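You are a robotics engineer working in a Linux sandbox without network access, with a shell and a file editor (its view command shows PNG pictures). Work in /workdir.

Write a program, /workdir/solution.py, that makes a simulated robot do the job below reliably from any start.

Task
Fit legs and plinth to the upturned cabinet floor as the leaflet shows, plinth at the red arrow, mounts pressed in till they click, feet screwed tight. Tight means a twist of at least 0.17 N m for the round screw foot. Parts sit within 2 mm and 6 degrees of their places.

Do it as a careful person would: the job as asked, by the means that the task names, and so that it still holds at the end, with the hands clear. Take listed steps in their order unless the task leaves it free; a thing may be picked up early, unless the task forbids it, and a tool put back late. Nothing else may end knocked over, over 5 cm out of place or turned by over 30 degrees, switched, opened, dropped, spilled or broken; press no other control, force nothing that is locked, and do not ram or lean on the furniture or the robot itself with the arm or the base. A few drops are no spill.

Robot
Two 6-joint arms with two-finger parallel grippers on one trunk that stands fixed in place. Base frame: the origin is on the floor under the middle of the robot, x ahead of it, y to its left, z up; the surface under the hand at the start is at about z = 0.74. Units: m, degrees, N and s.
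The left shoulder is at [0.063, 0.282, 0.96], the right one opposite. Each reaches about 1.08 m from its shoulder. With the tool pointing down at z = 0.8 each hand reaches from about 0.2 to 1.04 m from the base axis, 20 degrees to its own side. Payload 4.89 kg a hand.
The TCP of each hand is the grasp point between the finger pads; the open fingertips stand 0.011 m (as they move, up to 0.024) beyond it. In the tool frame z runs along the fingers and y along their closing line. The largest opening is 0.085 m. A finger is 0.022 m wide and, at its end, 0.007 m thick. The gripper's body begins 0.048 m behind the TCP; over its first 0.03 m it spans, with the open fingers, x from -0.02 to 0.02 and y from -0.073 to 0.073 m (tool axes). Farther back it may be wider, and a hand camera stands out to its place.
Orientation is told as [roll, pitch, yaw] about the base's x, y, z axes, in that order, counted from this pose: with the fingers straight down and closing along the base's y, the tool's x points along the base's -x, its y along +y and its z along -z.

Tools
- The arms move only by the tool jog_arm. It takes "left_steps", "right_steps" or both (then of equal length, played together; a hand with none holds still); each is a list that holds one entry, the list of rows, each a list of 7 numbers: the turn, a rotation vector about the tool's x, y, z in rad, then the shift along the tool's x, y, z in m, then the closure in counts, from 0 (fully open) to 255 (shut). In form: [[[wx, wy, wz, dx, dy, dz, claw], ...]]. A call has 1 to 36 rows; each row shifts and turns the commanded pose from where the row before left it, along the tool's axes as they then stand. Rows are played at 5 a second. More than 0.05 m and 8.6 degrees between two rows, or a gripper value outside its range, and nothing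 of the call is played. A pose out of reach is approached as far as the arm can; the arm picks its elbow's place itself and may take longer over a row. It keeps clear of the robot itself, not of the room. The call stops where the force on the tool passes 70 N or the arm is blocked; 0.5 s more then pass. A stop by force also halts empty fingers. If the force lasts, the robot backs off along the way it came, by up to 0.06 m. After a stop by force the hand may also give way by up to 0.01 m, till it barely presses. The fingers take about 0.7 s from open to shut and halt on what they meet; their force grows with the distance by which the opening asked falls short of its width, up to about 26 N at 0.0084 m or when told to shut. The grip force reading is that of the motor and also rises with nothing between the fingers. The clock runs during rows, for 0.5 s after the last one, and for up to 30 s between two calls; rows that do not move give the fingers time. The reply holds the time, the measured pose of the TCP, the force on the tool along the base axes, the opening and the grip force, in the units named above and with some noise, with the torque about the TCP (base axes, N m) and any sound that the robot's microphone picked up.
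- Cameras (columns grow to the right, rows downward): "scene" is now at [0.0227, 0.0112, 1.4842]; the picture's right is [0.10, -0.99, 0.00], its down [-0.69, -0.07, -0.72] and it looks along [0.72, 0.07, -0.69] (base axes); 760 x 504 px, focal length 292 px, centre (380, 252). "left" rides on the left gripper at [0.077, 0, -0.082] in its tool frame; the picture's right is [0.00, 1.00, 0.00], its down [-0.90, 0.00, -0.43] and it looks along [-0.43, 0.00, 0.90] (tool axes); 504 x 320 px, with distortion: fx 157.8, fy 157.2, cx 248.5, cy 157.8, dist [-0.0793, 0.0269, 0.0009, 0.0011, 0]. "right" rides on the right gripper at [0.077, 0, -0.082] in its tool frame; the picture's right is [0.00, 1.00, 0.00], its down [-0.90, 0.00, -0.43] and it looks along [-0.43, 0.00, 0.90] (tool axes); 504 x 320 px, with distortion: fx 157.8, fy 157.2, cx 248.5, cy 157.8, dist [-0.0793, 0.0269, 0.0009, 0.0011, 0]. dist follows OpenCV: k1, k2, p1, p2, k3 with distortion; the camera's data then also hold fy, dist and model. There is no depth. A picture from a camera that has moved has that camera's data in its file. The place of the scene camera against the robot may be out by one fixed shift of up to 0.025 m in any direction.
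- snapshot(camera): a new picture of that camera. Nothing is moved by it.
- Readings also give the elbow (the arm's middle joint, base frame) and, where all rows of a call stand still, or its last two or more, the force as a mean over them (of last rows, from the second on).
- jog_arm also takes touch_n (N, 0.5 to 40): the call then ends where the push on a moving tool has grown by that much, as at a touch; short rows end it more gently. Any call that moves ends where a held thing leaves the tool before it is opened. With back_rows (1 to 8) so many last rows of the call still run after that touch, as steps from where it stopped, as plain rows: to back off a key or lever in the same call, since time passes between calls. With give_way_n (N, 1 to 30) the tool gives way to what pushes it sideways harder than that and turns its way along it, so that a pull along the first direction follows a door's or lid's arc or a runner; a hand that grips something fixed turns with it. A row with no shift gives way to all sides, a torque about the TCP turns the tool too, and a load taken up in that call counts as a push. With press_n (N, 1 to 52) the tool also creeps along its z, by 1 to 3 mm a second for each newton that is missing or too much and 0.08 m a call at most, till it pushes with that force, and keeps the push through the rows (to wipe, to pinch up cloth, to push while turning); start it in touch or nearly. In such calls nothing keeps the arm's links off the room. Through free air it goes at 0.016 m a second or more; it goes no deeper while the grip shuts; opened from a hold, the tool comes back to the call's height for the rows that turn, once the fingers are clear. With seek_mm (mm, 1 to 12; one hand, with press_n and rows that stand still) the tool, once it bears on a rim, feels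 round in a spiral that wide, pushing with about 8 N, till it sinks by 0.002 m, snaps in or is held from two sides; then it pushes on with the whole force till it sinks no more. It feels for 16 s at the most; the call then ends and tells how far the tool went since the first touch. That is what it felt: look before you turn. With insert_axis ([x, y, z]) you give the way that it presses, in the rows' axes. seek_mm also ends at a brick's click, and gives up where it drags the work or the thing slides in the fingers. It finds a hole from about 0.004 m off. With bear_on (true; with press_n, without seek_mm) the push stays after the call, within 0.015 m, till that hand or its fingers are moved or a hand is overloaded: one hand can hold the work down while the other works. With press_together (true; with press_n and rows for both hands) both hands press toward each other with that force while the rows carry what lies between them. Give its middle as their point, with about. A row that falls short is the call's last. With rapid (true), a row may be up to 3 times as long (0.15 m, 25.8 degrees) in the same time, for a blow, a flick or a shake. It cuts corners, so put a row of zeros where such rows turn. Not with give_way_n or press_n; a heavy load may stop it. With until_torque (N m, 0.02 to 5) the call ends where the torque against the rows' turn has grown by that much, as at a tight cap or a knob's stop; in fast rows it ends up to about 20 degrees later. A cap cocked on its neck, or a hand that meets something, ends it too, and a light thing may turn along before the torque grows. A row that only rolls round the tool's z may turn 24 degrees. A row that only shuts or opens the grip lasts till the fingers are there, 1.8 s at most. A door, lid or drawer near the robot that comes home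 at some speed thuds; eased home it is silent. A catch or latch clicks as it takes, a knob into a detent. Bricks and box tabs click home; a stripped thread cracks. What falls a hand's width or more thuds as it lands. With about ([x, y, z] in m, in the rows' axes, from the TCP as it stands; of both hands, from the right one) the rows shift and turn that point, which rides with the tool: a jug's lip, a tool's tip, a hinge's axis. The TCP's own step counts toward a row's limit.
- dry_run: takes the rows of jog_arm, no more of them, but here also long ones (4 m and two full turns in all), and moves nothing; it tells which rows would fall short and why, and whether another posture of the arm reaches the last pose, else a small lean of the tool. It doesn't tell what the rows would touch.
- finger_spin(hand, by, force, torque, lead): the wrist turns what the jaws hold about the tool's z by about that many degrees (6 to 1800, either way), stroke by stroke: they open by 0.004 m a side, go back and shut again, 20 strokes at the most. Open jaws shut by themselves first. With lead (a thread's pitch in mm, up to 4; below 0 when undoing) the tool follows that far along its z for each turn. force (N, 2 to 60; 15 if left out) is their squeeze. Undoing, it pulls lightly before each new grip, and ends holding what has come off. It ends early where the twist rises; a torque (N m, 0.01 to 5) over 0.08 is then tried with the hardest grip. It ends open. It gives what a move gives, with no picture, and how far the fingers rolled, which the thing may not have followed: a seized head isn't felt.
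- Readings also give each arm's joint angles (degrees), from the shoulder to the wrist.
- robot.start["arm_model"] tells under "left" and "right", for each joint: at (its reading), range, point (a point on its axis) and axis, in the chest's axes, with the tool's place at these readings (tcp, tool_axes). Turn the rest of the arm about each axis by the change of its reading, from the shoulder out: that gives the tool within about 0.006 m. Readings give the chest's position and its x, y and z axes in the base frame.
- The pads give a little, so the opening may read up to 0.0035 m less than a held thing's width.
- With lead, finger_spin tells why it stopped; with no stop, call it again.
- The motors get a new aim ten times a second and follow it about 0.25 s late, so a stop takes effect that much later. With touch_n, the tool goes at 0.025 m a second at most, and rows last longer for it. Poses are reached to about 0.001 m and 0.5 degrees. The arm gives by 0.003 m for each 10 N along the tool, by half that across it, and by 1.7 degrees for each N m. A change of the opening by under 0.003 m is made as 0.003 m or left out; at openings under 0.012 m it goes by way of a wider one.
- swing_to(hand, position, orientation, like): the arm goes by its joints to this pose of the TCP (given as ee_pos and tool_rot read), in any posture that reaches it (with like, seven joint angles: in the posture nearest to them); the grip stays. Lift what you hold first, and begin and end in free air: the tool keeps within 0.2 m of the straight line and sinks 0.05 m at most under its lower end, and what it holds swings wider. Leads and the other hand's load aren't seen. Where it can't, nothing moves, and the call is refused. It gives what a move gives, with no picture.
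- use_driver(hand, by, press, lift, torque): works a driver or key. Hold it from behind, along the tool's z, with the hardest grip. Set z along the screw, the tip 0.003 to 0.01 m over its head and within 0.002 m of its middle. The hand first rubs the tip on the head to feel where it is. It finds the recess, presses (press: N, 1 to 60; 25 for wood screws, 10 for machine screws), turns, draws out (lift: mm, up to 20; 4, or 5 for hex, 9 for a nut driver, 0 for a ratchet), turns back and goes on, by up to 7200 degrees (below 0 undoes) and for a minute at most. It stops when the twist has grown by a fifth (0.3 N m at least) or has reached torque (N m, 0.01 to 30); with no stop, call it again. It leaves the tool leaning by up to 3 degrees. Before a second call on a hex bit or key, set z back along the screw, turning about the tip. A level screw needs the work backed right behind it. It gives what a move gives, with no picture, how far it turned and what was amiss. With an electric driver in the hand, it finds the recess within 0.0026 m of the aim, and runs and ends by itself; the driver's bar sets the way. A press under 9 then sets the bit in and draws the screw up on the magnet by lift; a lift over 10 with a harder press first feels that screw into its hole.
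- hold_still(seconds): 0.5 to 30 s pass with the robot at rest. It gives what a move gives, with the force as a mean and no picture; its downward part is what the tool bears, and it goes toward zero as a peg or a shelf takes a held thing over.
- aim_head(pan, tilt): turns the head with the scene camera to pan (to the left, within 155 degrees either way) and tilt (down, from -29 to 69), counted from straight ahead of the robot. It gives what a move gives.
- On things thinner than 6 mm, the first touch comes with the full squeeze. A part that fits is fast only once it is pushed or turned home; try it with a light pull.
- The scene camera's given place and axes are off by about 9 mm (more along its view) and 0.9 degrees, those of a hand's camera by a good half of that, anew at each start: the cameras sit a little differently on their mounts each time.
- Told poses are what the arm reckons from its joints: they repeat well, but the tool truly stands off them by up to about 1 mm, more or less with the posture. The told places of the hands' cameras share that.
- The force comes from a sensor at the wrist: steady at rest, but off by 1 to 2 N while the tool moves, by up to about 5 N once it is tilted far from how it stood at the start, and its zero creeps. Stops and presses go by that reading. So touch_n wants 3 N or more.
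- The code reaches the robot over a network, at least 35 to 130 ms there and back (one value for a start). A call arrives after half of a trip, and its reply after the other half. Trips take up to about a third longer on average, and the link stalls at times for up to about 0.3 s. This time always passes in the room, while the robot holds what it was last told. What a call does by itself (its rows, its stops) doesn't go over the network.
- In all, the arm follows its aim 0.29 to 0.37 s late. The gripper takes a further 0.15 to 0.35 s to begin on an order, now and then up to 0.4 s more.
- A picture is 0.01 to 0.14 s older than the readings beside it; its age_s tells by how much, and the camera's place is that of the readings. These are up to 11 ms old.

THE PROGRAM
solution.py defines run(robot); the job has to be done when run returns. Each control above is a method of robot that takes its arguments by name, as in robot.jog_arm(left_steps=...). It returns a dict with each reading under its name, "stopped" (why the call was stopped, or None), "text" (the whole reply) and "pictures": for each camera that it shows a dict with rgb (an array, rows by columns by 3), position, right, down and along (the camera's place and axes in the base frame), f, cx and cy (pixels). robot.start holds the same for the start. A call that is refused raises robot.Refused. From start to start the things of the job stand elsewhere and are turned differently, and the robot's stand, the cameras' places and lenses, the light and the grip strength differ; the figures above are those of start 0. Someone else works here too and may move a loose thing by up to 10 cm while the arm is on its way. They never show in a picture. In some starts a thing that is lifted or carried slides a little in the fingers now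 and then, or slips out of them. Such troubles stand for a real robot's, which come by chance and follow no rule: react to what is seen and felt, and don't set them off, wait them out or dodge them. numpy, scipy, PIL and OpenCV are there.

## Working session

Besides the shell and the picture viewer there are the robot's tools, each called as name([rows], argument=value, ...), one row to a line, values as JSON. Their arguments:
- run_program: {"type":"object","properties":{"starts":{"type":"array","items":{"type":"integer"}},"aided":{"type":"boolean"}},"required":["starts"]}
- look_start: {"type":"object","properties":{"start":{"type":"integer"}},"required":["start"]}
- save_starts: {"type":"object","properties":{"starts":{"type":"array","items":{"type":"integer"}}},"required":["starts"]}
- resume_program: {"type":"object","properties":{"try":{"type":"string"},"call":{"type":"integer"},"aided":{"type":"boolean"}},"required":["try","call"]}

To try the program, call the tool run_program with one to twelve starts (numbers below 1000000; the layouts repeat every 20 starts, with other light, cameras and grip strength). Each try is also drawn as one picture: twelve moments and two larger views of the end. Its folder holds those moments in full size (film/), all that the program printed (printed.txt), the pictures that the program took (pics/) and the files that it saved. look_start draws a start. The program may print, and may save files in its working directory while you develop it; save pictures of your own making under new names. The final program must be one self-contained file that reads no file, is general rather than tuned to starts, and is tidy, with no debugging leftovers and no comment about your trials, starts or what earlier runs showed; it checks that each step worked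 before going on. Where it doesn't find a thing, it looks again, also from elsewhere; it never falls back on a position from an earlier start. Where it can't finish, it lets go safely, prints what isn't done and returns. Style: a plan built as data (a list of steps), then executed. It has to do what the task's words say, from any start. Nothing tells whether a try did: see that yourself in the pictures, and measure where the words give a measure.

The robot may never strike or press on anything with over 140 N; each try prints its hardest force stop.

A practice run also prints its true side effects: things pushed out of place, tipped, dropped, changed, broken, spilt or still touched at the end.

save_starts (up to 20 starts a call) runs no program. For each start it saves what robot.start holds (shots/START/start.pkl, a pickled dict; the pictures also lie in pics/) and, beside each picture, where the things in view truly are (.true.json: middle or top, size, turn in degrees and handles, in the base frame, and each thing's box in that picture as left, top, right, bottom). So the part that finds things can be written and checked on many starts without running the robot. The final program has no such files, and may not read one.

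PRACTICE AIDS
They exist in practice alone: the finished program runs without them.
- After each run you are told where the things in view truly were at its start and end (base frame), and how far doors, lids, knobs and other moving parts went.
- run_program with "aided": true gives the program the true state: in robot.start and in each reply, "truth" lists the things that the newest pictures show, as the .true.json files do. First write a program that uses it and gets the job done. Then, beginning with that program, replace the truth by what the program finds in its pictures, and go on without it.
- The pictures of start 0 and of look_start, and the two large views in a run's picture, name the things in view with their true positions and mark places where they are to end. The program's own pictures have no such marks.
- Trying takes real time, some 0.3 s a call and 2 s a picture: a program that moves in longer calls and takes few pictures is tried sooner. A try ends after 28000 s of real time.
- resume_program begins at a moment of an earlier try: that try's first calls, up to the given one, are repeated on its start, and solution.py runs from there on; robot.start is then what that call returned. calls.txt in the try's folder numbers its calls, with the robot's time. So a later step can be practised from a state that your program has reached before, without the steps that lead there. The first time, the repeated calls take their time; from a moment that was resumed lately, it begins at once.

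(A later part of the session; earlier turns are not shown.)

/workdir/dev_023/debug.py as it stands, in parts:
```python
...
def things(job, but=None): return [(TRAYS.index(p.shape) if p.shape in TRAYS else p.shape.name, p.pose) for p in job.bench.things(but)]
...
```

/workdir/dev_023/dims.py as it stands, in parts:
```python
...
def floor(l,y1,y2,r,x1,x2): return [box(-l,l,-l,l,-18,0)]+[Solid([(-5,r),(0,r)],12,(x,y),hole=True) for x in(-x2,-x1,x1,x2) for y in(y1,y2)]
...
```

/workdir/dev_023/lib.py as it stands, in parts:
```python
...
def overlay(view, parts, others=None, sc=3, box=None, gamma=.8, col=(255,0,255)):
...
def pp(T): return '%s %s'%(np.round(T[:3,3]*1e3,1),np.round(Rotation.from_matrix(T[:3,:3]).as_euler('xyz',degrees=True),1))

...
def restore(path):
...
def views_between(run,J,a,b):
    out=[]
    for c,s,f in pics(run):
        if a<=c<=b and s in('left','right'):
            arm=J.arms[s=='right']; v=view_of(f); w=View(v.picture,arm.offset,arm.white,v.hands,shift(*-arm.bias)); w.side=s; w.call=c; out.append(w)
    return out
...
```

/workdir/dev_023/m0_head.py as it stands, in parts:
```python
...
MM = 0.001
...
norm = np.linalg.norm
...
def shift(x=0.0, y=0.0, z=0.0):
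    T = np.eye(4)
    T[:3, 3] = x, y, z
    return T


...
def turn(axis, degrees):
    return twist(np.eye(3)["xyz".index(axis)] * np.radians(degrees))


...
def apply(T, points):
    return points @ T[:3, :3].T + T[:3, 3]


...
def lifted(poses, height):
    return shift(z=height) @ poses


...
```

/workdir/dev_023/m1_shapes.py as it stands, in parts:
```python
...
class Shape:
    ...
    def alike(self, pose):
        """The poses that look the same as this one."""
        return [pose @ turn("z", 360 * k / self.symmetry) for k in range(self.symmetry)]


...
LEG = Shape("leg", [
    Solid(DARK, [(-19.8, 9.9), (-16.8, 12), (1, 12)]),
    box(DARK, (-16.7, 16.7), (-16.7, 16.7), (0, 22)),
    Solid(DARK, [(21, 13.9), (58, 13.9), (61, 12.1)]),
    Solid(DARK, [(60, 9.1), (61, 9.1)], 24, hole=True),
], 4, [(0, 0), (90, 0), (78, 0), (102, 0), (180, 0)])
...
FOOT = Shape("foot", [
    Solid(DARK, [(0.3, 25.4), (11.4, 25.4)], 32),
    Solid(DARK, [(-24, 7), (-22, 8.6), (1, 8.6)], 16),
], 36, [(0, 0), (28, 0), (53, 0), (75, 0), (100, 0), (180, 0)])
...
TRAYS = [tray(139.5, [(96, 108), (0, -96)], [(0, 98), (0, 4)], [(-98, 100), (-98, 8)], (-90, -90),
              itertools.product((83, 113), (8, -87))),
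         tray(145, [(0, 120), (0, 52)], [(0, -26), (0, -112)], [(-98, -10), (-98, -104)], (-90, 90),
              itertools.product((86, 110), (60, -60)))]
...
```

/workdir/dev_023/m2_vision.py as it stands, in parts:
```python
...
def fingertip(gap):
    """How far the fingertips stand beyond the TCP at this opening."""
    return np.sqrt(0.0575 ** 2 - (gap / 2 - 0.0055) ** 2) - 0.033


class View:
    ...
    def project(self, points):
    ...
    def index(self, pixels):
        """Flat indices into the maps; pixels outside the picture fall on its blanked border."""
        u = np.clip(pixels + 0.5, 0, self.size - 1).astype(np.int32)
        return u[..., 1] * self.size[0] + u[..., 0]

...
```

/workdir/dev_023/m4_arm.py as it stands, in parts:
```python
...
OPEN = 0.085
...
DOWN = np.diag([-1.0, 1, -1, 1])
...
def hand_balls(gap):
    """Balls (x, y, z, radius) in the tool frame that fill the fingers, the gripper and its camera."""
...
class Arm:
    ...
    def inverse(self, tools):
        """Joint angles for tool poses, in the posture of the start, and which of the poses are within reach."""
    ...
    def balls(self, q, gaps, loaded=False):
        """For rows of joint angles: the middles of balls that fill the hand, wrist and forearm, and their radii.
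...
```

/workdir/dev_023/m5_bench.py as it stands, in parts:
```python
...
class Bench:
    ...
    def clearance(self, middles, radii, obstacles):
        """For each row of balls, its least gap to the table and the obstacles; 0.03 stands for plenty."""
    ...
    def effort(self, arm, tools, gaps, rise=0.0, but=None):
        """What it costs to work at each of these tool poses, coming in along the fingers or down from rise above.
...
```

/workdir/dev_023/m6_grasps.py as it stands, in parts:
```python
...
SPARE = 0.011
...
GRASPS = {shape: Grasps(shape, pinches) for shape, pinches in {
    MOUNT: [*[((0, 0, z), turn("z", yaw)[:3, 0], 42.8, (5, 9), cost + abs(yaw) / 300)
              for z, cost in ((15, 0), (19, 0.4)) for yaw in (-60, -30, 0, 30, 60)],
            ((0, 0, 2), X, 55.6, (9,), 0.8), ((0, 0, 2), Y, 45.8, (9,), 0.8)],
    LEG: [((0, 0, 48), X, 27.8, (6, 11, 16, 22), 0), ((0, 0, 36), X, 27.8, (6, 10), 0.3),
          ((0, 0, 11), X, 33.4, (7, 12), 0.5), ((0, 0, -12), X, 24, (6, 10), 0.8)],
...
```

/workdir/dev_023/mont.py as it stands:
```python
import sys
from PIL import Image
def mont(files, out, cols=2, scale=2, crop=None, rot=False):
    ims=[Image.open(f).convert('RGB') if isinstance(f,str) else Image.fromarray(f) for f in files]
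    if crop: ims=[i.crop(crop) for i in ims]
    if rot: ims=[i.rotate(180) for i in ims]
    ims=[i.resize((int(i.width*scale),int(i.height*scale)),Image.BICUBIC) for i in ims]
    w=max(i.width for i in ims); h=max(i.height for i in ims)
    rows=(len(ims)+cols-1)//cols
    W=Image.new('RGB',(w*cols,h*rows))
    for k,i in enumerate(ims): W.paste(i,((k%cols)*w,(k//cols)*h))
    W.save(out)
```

View /tmp/m.png

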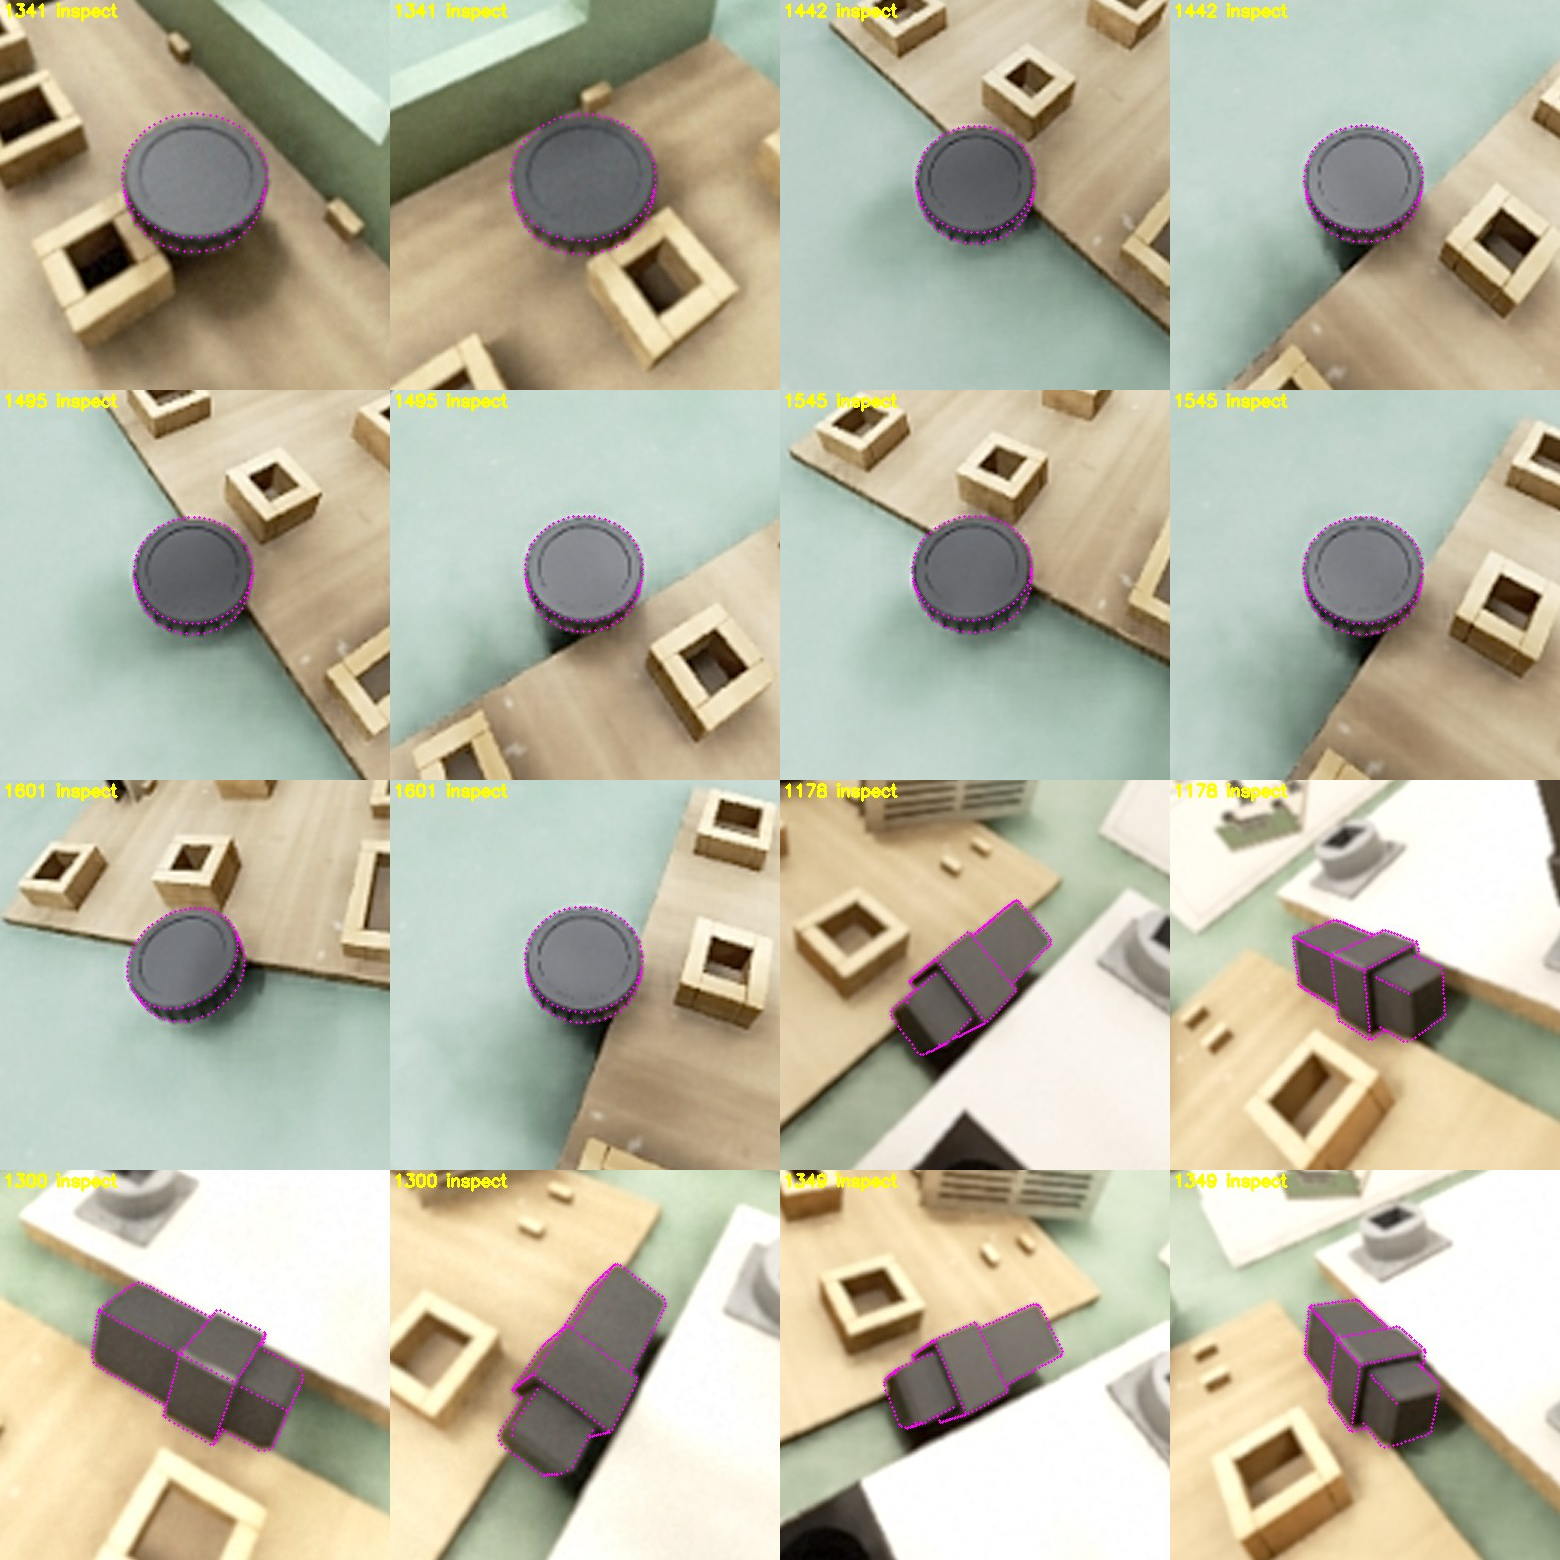

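```bash
cd /workdir; cat dev/m1_shapes.py; ls runs/023_start148/state* runs/023_start159/state* | tr '\n' ' '; grep stock runs/023_start148/log.txt
```

```text
# ------------------------------------------------------------------ shapes

DARK, GREY, ORANGE, GREEN, WHITE, WOOD, SHINY = range(7)


class Solid:
    """A convex piece, square or round: rings (z, half x[, half y]) stacked about a point (x, y).

    A hole is only a dark patch with a rim, on the level of its last ring.
    """

    def __init__(self, tone, rings, sides=4, at=(0, 0), hole=False, pose=np.eye(4)):
        self.tone, self.hole, self.round = tone, hole, sides > 4
        z, rx, ry = np.array([(r[0], r[1], r[-1]) for r in rings]).T * MM
        around = (np.arange(sides) + 0.5) * 2 * np.pi / sides
        grow = 2 / (1 + np.cos(np.pi / sides)) if self.round else np.sqrt(2)
        self.frame = pose @ shift(at[0] * MM, at[1] * MM, (z[0] + z[-1]) / 2)
        self.half = np.array([rx.max(), ry.max(), (z[-1] - z[0]) / 2])
        V = apply(self.frame, np.dstack([np.outer(rx, grow * np.cos(around)), np.outer(ry, grow * np.sin(around)),
                                         np.outer(z - (z[0] + z[-1]) / 2, np.ones(sides))]))
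        W = np.roll(V, -1, 1)
        walls = unit(np.cross(unit(W - V)[:-1], unit(V[1:] - V[:-1])))
        lid = np.tile(pose[:3, 2], (1, sides, 1))
        faces = np.concatenate([-lid, walls, lid])
        self.corners = V.reshape(-1, 3)
        self.normals = np.vstack([walls.reshape(-1, 3), -lid[0, 0], lid[0, 0]])
        self.offsets = (self.corners @ self.normals.T).max(0)
        if hole:
            self.edges = np.stack([V[-1], W[-1], lid[0], lid[0]], 1)
        else:
            self.edges = np.vstack([np.stack([V, W, faces[:-1], faces[1:]], 2).reshape(-1, 4, 3),
                                    np.stack([V[:-1], V[1:], np.roll(walls, 1, 1), walls], 2).reshape(-1, 4, 3)])

    def holds(self, points):
        return (points @ self.normals.T < self.offsets).all(1)

    def distance(self, points):
        """Signed distance of points from the box or cylinder round this piece."""
        q = np.abs((points - self.frame[:3, 3]) @ self.frame[:3, :3])
        if self.round:
            q[..., 0], q[..., 1] = np.hypot(q[..., 0], q[..., 1]), -1
        q -= self.half
        return norm(np.maximum(q, 0), axis=-1) + np.minimum(q.max(-1), 0)

    def crossings(self, points, rays):
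        """Where the lines through the points enter and leave this piece, in lengths of their rays."""
        slope = rays @ self.normals.T + 1e-15
        t = (self.offsets - points @ self.normals.T) / slope
        return np.where(slope < 0, t, -np.inf).max(1), np.where(slope > 0, t, np.inf).min(1)

    def skin(self, pitch, rng):
        """Points spread over the surface, with their normals."""
        x, y, z = self.half
        count = int(8 * (x * y + y * z + z * x) / pitch ** 2) + 12
        rays = (unit(rng.normal(size=(count, 3))) * self.half) @ self.frame[:3, :3].T
        reach = (self.offsets - self.normals @ self.frame[:3, 3]) / np.maximum(rays @ self.normals.T, 1e-12)
        return self.frame[:3, 3] + rays * reach.min(1)[:, None], self.normals[reach.argmin(1)]


def box(tone, xs, ys, zs, **more):
    half = (abs(xs[1] - xs[0]) / 2, abs(ys[1] - ys[0]) / 2)
    return Solid(tone, [(zs[0], *half), (zs[1], *half)], at=(np.mean(xs), np.mean(ys)), **more)


def square_ring(tone, at, outer, inner, zs):
    (x, y), (ox, oy), (ix, iy) = at, outer, inner
    return ([box(tone, (x - ox, x + ox), (y + s * iy, y + s * oy), zs) for s in (1, -1)]
            + [box(tone, (x + s * ix, x + s * ox), (y - iy, y + iy), zs) for s in (1, -1)])


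class Shape:
    """A rigid thing: its pieces, sample points on its edges and its surface, and the ways it can rest.

    rests are turns (about x, about y) out of the upright pose; symmetry counts the turns about z that look alike.
    """

    def __init__(self, name, solids, symmetry=1, rests=((0, 0),), pitch=2 * MM):
        self.name, self.symmetry, self.tone = name, symmetry, solids[0].tone
        self.solids = [s for s in solids if not s.hole]
        self.rests = [turn("x", a) @ turn("y", b) for a, b in rests]
        self.corners = np.vstack([s.corners for s in self.solids])
        self.middle = (self.corners.max(0) + self.corners.min(0)) / 2
        self.radius = norm(self.corners - self.middle, axis=1).max()
        self.aspects = {}
        edges, skins, rng = [], [], np.random.default_rng(0)
        for solid in solids:
            others = [s for s in self.solids if s is not solid]
            counts = np.maximum(1, np.round(norm(solid.edges[:, 1] - solid.edges[:, 0], axis=1) / pitch)).astype(int)
            start, end, n1, n2 = np.repeat(solid.edges, counts, 0).transpose(1, 0, 2)
            points = start + (end - start) * np.concatenate([(np.arange(c) + 0.5) / c for c in counts])[:, None]
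            keep = np.ones(len(points), bool)
            for other, side in itertools.product(others, (0.3 * MM, -0.3 * MM)):
                if other.tone == solid.tone and not solid.hole:
                    keep &= ~other.holds(points + side * unit(n1 - n2))
            sharp = ((n1 * n2).sum(1) < 0.5) | solid.hole
            edges.append([a[keep] for a in (points, unit(end - start), n1, n2, sharp, keep * solid.tone)])
            points, normals = solid.skin(2 * pitch, rng)
            keep = normals @ solid.frame[:3, 2] > 0.9 if solid.hole else np.ones(len(points), bool)
            for other in solids:
                if other is not solid and not solid.hole:
                    keep &= ~other.holds(points + normals * (-0.2 * MM if other.hole else 0.2 * MM))
            skins.append([a[keep] for a in (points, normals, keep * solid.tone)])
        self.points, self.tangents, self.n1, self.n2, self.sharp, self.edge_tones = map(np.concatenate, zip(*edges))
        self.skin, self.skin_normals, self.skin_tones = map(np.concatenate, zip(*skins))

    def distance(self, points):
        return np.min([s.distance(points) for s in self.solids], 0)

    def blocking(self, points, eye):
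        """For each point: whether this shape lies before it, and whether behind it, as seen from eye."""
        before, behind = np.zeros((2, len(points)), bool)
        for solid in self.solids:
            enter, leave = solid.crossings(points, eye - points)
            before |= (enter < leave) & (leave > 0.002) & (enter < 1)
            behind |= (enter < leave) & (leave <= 0.002)
        return before, behind

    def aspect(self, eye):
        """What shows from eye: edge samples, which of them lie on the outline, and surface samples."""
        rays = eye - self.points
        front1, front2 = (rays * self.n1).sum(1) > 0, (rays * self.n2).sum(1) > 0
        edges = np.flatnonzero((front1 ^ front2) | (front1 & self.sharp))
        skin = np.flatnonzero((unit(eye - self.skin) * self.skin_normals).sum(1) > 0.2)
        probes = np.vstack([self.points[edges] + 0.1 * MM * (self.n1 + self.n2)[edges],
                            self.skin[skin] + 0.2 * MM * self.skin_normals[skin]])
        before, behind = self.blocking(probes, eye)
        outline = (front1 ^ front2)[edges] & ~behind[:len(edges)]
        return edges[~before[:len(edges)]], outline[~before[:len(edges)]], skin[~before[len(edges):]]

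    def rough_aspect(self, eye):
        """A few samples of the aspect from about that direction, always equally many."""
        key = tuple(np.round(unit(eye - self.middle) * 4.5).astype(int))
        if key not in self.aspects:
            edges, outline, skin = self.aspect(self.middle + unit(np.array(key) + 0.01) * 0.3)
            self.aspects[key] = [a[np.linspace(0, len(a) - 1, n).astype(int)]
                                 for a, n in ((edges, 48), (edges[outline], 16), (skin, 20))]
        return self.aspects[key]

    def alike(self, pose):
        """The poses that look the same as this one."""
        return [pose @ turn("z", 360 * k / self.symmetry) for k in range(self.symmetry)]


# The floor's origin is the middle of its upper face; its arrow points along -y.
SITES = [(x, y) for y in (-78, 92) for x in (-98, 98)]
HOLES = np.array([(x + dx, y, 0) for x, y in SITES for dx in (-18, 18)]) * MM
FLOOR = Shape("floor", [
    box(WHITE, (-140, 140), (-140, 140), (-20, 0)),
    *[Solid(DARK, [(-1, 4.9), (0, 4.9)], 20, hole[:2] / MM, hole=True) for hole in HOLES],
], pitch=8 * MM)

MOUNT = Shape("mount", [
    box(GREY, (-27.8, 27.8), (-22.9, 22.9), (0.4, 3.4)),
    Solid(GREY, [(3, 21.4), (24.8, 21.4)], 32),
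    Solid(DARK, [(24, 12.3), (24.8, 12.3)], hole=True),
    *[Solid(GREY, [(-11.8, 3.7), (-10.3, 4.8), (1, 4.8)], 10, (x, 0)) for x in (-18, 18)],
], 2, [(0, 0), (28, 0), (53, 0), (96, 0), (0, 15), (0, 29), (15, 15), (-15, 15), (0, 100), (180, 0), (140, 0)])

LEG = Shape("leg", [
    Solid(DARK, [(-19.8, 9.9), (-16.8, 12), (1, 12)]),
    box(DARK, (-16.7, 16.7), (-16.7, 16.7), (0, 22)),
    Solid(DARK, [(21, 13.9), (58, 13.9), (61, 12.1)]),
    Solid(DARK, [(60, 9.1), (61, 9.1)], 24, hole=True),
], 4, [(0, 0), (90, 0), (78, 0), (102, 0), (180, 0)])

CATCH = Shape("catch", [
    *square_ring(ORANGE, (0, 0), (19.3, 19.3), (14.2, 14.2), (0, 15.8)),
    box(ORANGE, (-5.2, 5.2), (-36, -19), (0.1, 14.4)),
    box(ORANGE, (-10.9, 10.9), (-39.4, -35.4), (0, 14)),
], 1, [(0, 0), (14, 0), (-14, 0), (0, 18), (0, -18), (0, 90), (0, -90), (-90, 0)])

FOOT = Shape("foot", [
    Solid(DARK, [(0.3, 25.4), (11.4, 25.4)], 32),
    Solid(DARK, [(-24, 7), (-22, 8.6), (1, 8.6)], 16),
], 36, [(0, 0), (28, 0), (53, 0), (75, 0), (100, 0), (180, 0)])

PLINTH = Shape("plinth", [
    box(GREEN, (-139.6, 139.6), (-8, 8), (0, 54)),
    *[box(GREEN, (s * 58.4, s * 139.6), (-8, 8), (54, 97.8)) for s in (1, -1)],
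    *[box(DARK, (x + a, x + b), (8, 16.8), (z, 71.6))
      for x in (-98, 98) for a, b, z in ((-16.9, -5.7, 42), (5.7, 16.9, 42), (-5.7, 5.7, 66))],
], 1, [(0, 0), (90, 0), (-97, 0)], 3 * MM)

VENT = Shape("vent", [
    box(DARK, (-58, 58), (-8.5, 8.5), (0, 44)),
    *[box(SHINY, (-64.8, 64.8), (s * 8.5, s * 10.9), (-6, 44)) for s in (1, -1)],
    *[box(DARK, (s * 3.3, s * 52.6), (z - 1.7, z + 1.7), (10, 10.9), hole=True, pose=turn("z", yaw) @ turn("x", 90))
      for s in (1, -1) for z in (7, 32.5) for yaw in (0, 180)],
], 2, [(0, 0), (90, 0), (180, 0)], 3 * MM)

LONG = (PLINTH, VENT)


def tray(half_y, legs, feet, mounts, pad, pins):
    """A tray with the nests that its parts come in; its origin is the middle of its upper face."""
    solids = [box(WOOD, (-137.5, 137.5), (-half_y, half_y), (-9, 0)), Solid(WOOD, [(0, 13), (5, 13)], at=pad)]
    solids += [Solid(WOOD, [(0, 3, 7), (10, 3, 7)], at=at) for at in pins]
    for spots, (x, y), height in ((legs, (20.3, 20.3), 19.3), (feet, (18, 18), 23), (mounts, (14, 32), 11.3)):
        for at in spots:
            solids += [Solid(WOOD, [(0, x, y), (height, x, y)], at=at),
                       Solid(DARK, [(height - 1, x - 8, y - 8), (height, x - 8, y - 8)], at=at, hole=True)]
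    return Shape("tray", solids, pitch=5 * MM)


TRAYS = [tray(139.5, [(96, 108), (0, -96)], [(0, 98), (0, 4)], [(-98, 100), (-98, 8)], (-90, -90),
              itertools.product((83, 113), (8, -87))),
         tray(145, [(0, 120), (0, 52)], [(0, -26), (0, -112)], [(-98, -10), (-98, -104)], (-90, 90),
              itertools.product((86, 110), (60, -60)))]

# The leaflet's origin is the middle of its lower edge; it leans back toward +x.
LEAFLET = Shape("leaflet", [box(WHITE, (0, 2), (-210, 210), (0, 290), pose=turn("y", 20))], pitch=8 * MM)

BEHIND_LEAFLET = box(WHITE, (-6, 150), (-210, 210), (-20, 290), pose=turn("y", 20))
runs/023_start148/state_0069.pkl runs/023_start148/state_0119.pkl runs/023_start148/state_0186.pkl runs/023_start148/state_0234.pkl runs/023_start148/state_0284.pkl runs/023_start148/state_0340.pkl runs/023_start148/state_0391.pkl runs/023_start148/state_0441.pkl runs/023_start148/state_0519.pkl runs/023_start148/state_0602.pkl runs/023_start148/state_0648.pkl runs/023_start148/state_0726.pkl runs/023_start148/state_0877.pkl runs/023_start148/state_0926.pkl runs/023_start148/state_0970.pkl runs/023_start148/state_1068.pkl runs/023_start148/state_1135.pkl runs/023_start148/state_1282.pkl runs/023_start148/state_1333.pkl runs/023_start148/state_1434.pkl runs/023_start148/state_1488.pkl runs/023_start148/state_1538.pkl runs/023_start148/state_1594.pkl runs/023_start148/state_1731.pkl runs/023_start159/state_0069.pkl runs/023_start159/state_0118.pkl runs/023_start159/state_0195.pkl runs/023_start159/state_0242.pkl runs/023_start159/state_0316.pkl runs/023_start159/state_0364.pkl runs/023_start159/state_0467.pkl runs/023_start159/state_0517.pkl runs/023_start159/state_0587.pkl runs/023_start159/state_0636.pkl runs/023_start159/state_0688.pkl runs/023_start159/state_0768.pkl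 runs/023_start159/state_0826.pkl runs/023_start159/state_0949.pkl runs/023_start159/state_1069.pkl runs/023_start159/state_1117.pkl runs/023_start159/state_1168.pkl runs/023_start159/state_1290.pkl runs/023_start159/state_1341.pkl   69   84.6  stock [787.1 -36.9 760. ] [  0.    0.  -90.2] [(array([ 0. , -0. , -0.1]), array([-0.4,  1.4, -3.9])), (array([0.5, 1.3, 0.4]), array([-1.9, -6.3, -6.3]))] [(0.55, '[967.1 -35.6 743.8] [ 0.   0.2 -4. ]'), (0.55, '[774.  288.7 749.1] [0.1 0.  0.1]'), (0.34, '[ 766.1 -341.1  749.1] [-0.1  0.  -0.2]')]
```

```bash
cd /workdir; cat > /tmp/a.py <<'E'
from lib import *
run='023_start148'
J=restore(run+'/state_1434'); b=J.bench
print([(p.shape.name,TRAYS.index(p.shape) if p.shape in TRAYS else '',pp(p.pose)) for p in b.boards])
part=[p for p in b.loose if p.shape is FOOT][0]
arm=J.arms[0]
tool=shift(.7519,.4469,.7798)@turn('z',10)@DOWN
print(b.clearance(*arm.balls(arm.inverse(tool[None])[0],.062),b.things(part)))
V=views_between(run,J,1435,1450)
ims=[overlay(v,[b.boards[1],part],sc=2) for v in V]
mont(ims,'/tmp/m.png',2,.8)
print(fingertip(.062))
E
dev/py /tmp/a.py
```

```text
[('leaflet', '', '[967.1 -35.6 743.8] [ 0.   0.2 -4. ]'), ('tray', 0, '[774.  288.7 749.1] [0.1 0.  0.1]'), ('tray', 1, '[ 766.1 -341.1  749.1] [-0.1  0.  -0.2]')]
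[0.]
0.018536394906900497
```

View /tmp/m.png

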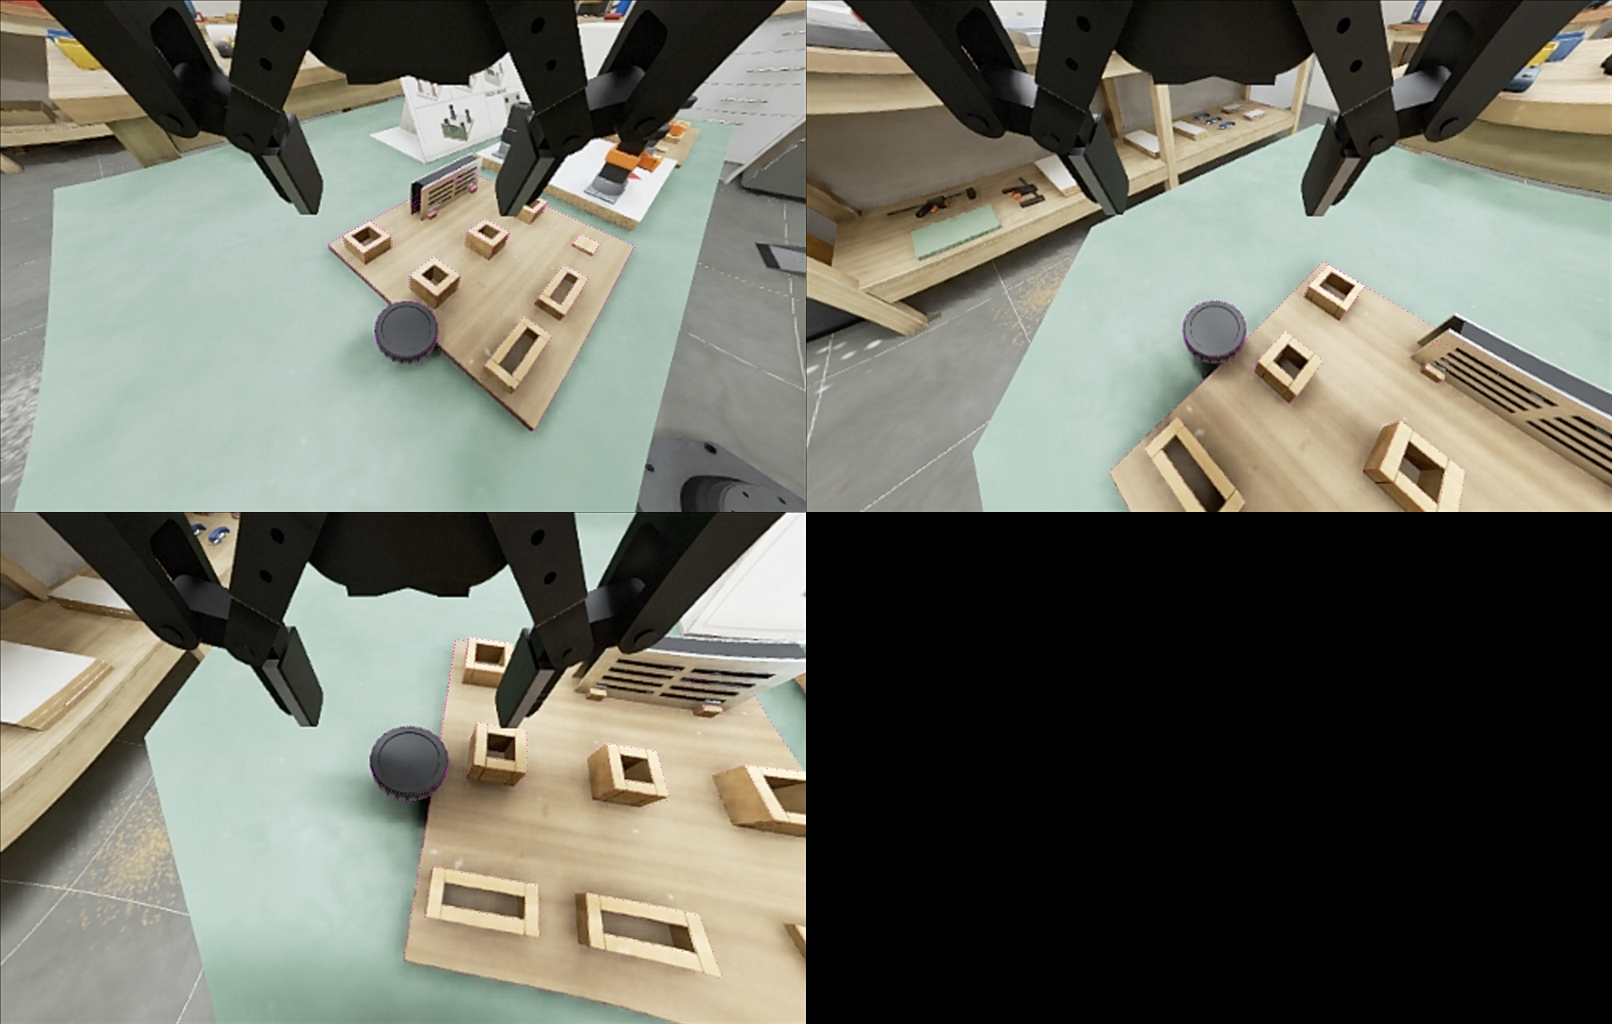

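```bash
cd /workdir; cat > /tmp/a.py <<'E'
from lib import *
run='023_start148'
J=restore(run+'/state_1434'); b=J.bench
part=[p for p in b.loose if p.shape is FOOT][0]
arm=J.arms[0]
tool=shift(.7519,.4469,.7798)@turn('z',10)@DOWN
print(b.clearance(*arm.balls(arm.inverse(tool[None])[0],.062),b.things(part))*1e3)
V=views_between(run,J,1435,1450)
ims=[]
for v in V:
    c=np.round(v.project(np.array([.765,.40,.77])))
    im=overlay(v,[b.boards[1],part],sc=6,box=(c[0]-60,c[1]-50,120,100))[::-1,::-1].copy()
    hb=hand_balls(.062); P=apply(lifted(tool,0.0115),hb[:4*4:4,:3]+(0,0,.0035))
    hb=np.array([(x,s*y,.0185) for x in (-.011,.011) for y in (.031,.038) for s in (1,-1)]); P=apply(lifted(tool,0.0107),hb)
    for q in (v.project(P)-(c[0]-60,c[1]-50))*6: cv2.circle(im,(int(q[0]),int(q[1])),3,(0,255,255),-1)
    ims.append(im[::-1,::-1])
mont(ims,'/tmp/m.png',2,1)
E
dev/py /tmp/a.py
```

```text
[4.3]
```

View /tmp/m.png

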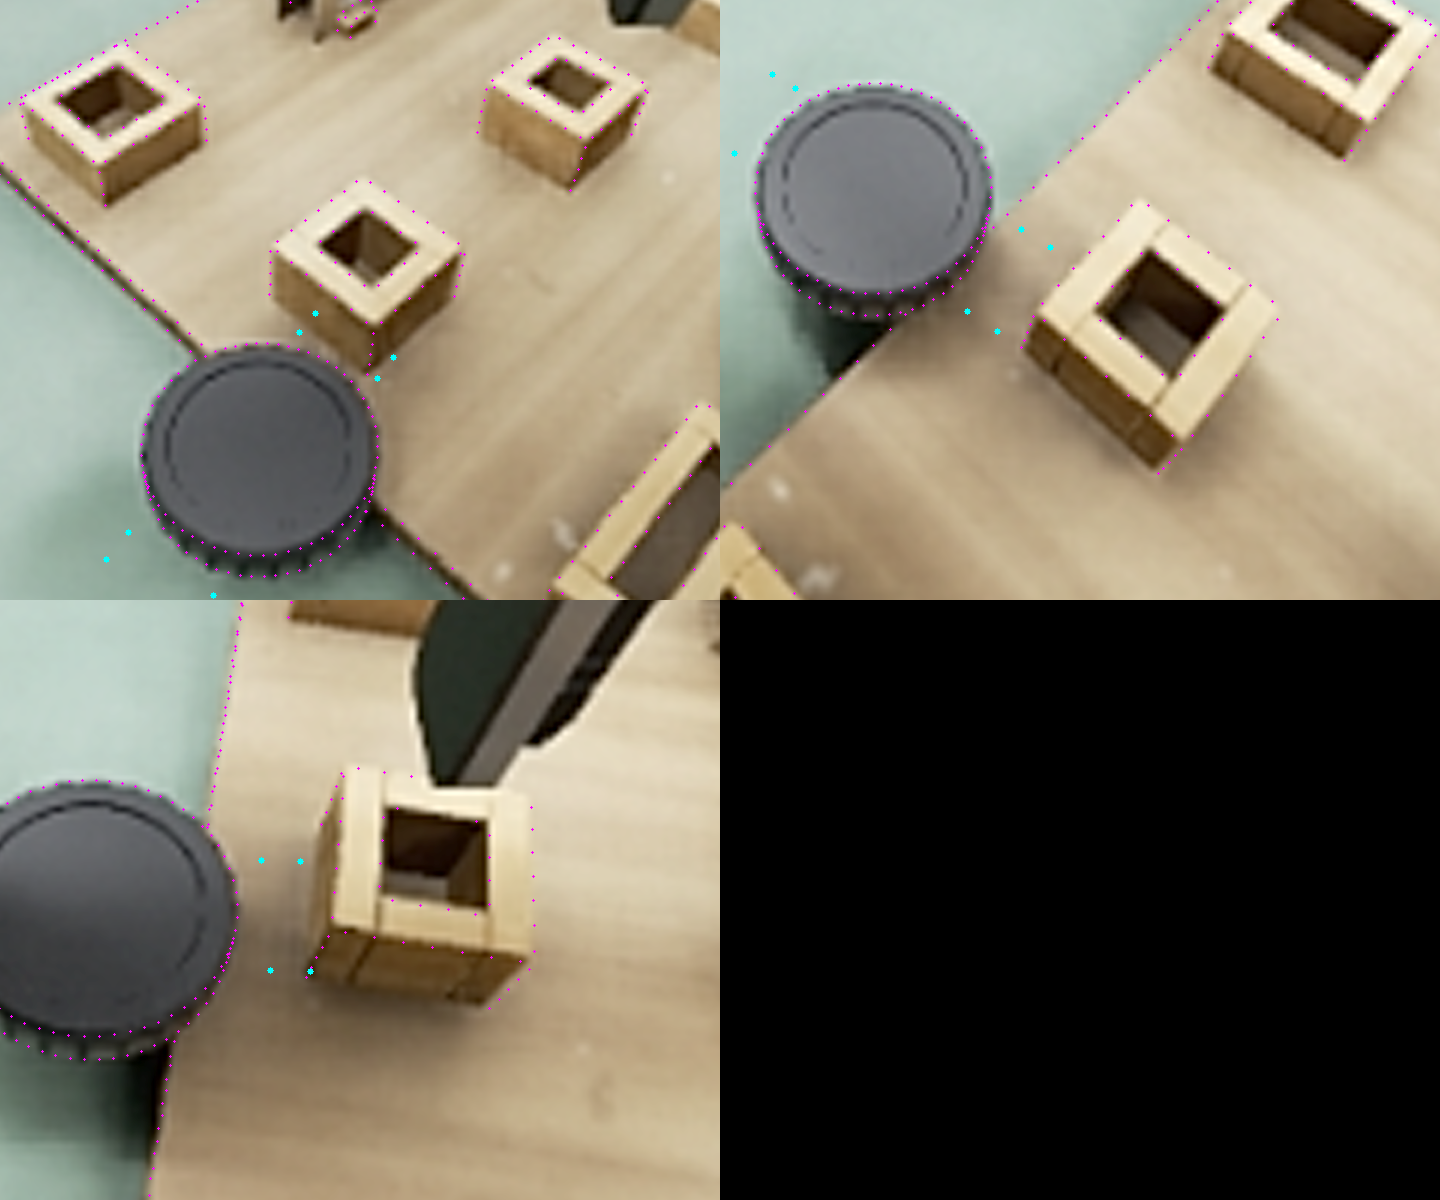

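```bash
cd /workdir; cat > /tmp/a.py <<'E'
from lib import *
run='023_start159'
J=restore(run+'/state_1341'); b=J.bench
part=min([p for p in b.loose if p.shape is LEG],key=lambda p:norm(p.middle-(.9,.19,.76)))
arm=J.arms[0]
g=GRASPS[LEG]
level=np.array(LEG.alike(part.pose))[:,None]@g.tools
for lean in (0,10,-10,16,-16,23,-23,30,-30):
  for back in (0,.003,.006,.01):
    tools=(level@shift(z=.015)@turn('x',lean)@shift(z=-.015-back)).reshape(-1,4,4)
    gaps=np.broadcast_to(np.minimum(g.widths+SPARE+abs(lean)*.6*MM,OPEN),level.shape[:2]).ravel()
    q,r=arm.inverse(tools); ok=r&(tools[:,2,2]<-.45)
    room=b.clearance(*arm.balls(q[ok],gaps[ok]),b.things(part))
    c=b.effort(arm,tools,gaps,.04,part)
    print(lean,back,'best room %.1f'%(room.max()*1e3),'cost %.1f'%c.min(), np.isfinite(c).sum())
print(pp(b.floor.pose),[pp(x.pose) for x in b.boards],part.bounds)
E
dev/py /tmp/a.py; sed -n '/^class Part/,/^def /p' dev/m2_vision.py dev/m3_find.py
```

```text
0 0 best room -2.0 cost inf 0
0 0.003 best room -2.8 cost inf 0
0 0.006 best room -2.1 cost inf 0
0 0.01 best room -2.1 cost inf 0
10 0 best room -2.8 cost inf 0
10 0.003 best room -2.8 cost inf 0
10 0.006 best room -1.7 cost inf 0
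10 0.01 best room 2.2 cost 0.9 3
-10 0 best room -2.8 cost inf 0
-10 0.003 best room -2.8 cost inf 0
-10 0.006 best room -1.7 cost inf 0
-10 0.01 best room 2.2 cost 0.9 2
16 0 best room -2.5 cost inf 0
16 0.003 best room -1.7 cost inf 0
16 0.006 best room 1.3 cost 1.6 4
16 0.01 best room 5.3 cost 0.1 9
-16 0 best room -6.4 cost inf 0
-16 0.003 best room -6.5 cost inf 0
-16 0.006 best room -4.6 cost inf 0
-16 0.01 best room -3.6 cost inf 0
23 0 best room -0.4 cost 4.1 3
23 0.003 best room 2.6 cost 0.4 4
23 0.006 best room 5.6 cost 0.0 7
23 0.01 best room 9.6 cost 0.0 11
-23 0 best room -5.9 cost inf 0
-23 0.003 best room -5.6 cost inf 0
-23 0.006 best room -4.6 cost inf 0
-23 0.01 best room -2.0 cost inf 0
30 0 best room 4.3 cost 0.0 5
30 0.003 best room 7.3 cost 0.0 7
30 0.006 best room 10.3 cost 0.0 9
30 0.01 best room 14.2 cost 0.0 13
-30 0 best room -3.2 cost inf 0
-30 0.003 best room -3.5 cost inf 0
-30 0.006 best room -1.6 cost inf 0
-30 0.01 best room -0.5 cost 5.6 3
[880.3  26.5 760. ] [  0.    0.  -91.6] ['[1077.     1.   742.2] [ 0.1  0.2 -3.4]', '[874.6 341.1 749.2] [ 0.2  0.1 -0. ]', '[ 874.3 -284.   748.6] [-0.1  0.1 -0.1]'] (array([0.9, 0.2, 0.7]), array([0.9, 0.2, 0.8]))
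class Part:
    """A thing on the bench: its shape, its pose, and how well that matched the pictures."""

    def __init__(self, shape, pose, score=0.0):
        self.shape, self.pose, self.score = shape, pose, score
        self.tries = collections.Counter()

    @property
    def middle(self):
        return apply(self.pose, self.shape.middle)

    @property
    def merit(self):
        """The score, allowing for the vent's shine."""
        return self.score * (1.8 if self.shape is VENT else 1)

    @property
    def bounds(self):
        corners = apply(self.pose, self.shape.corners)
        return corners.min(0), corners.max(0)

    def distance(self, points):
        return self.shape.distance((points - self.pose[:3, 3]) @ self.pose[:3, :3])


def visible(shape, pose, view, others):
```

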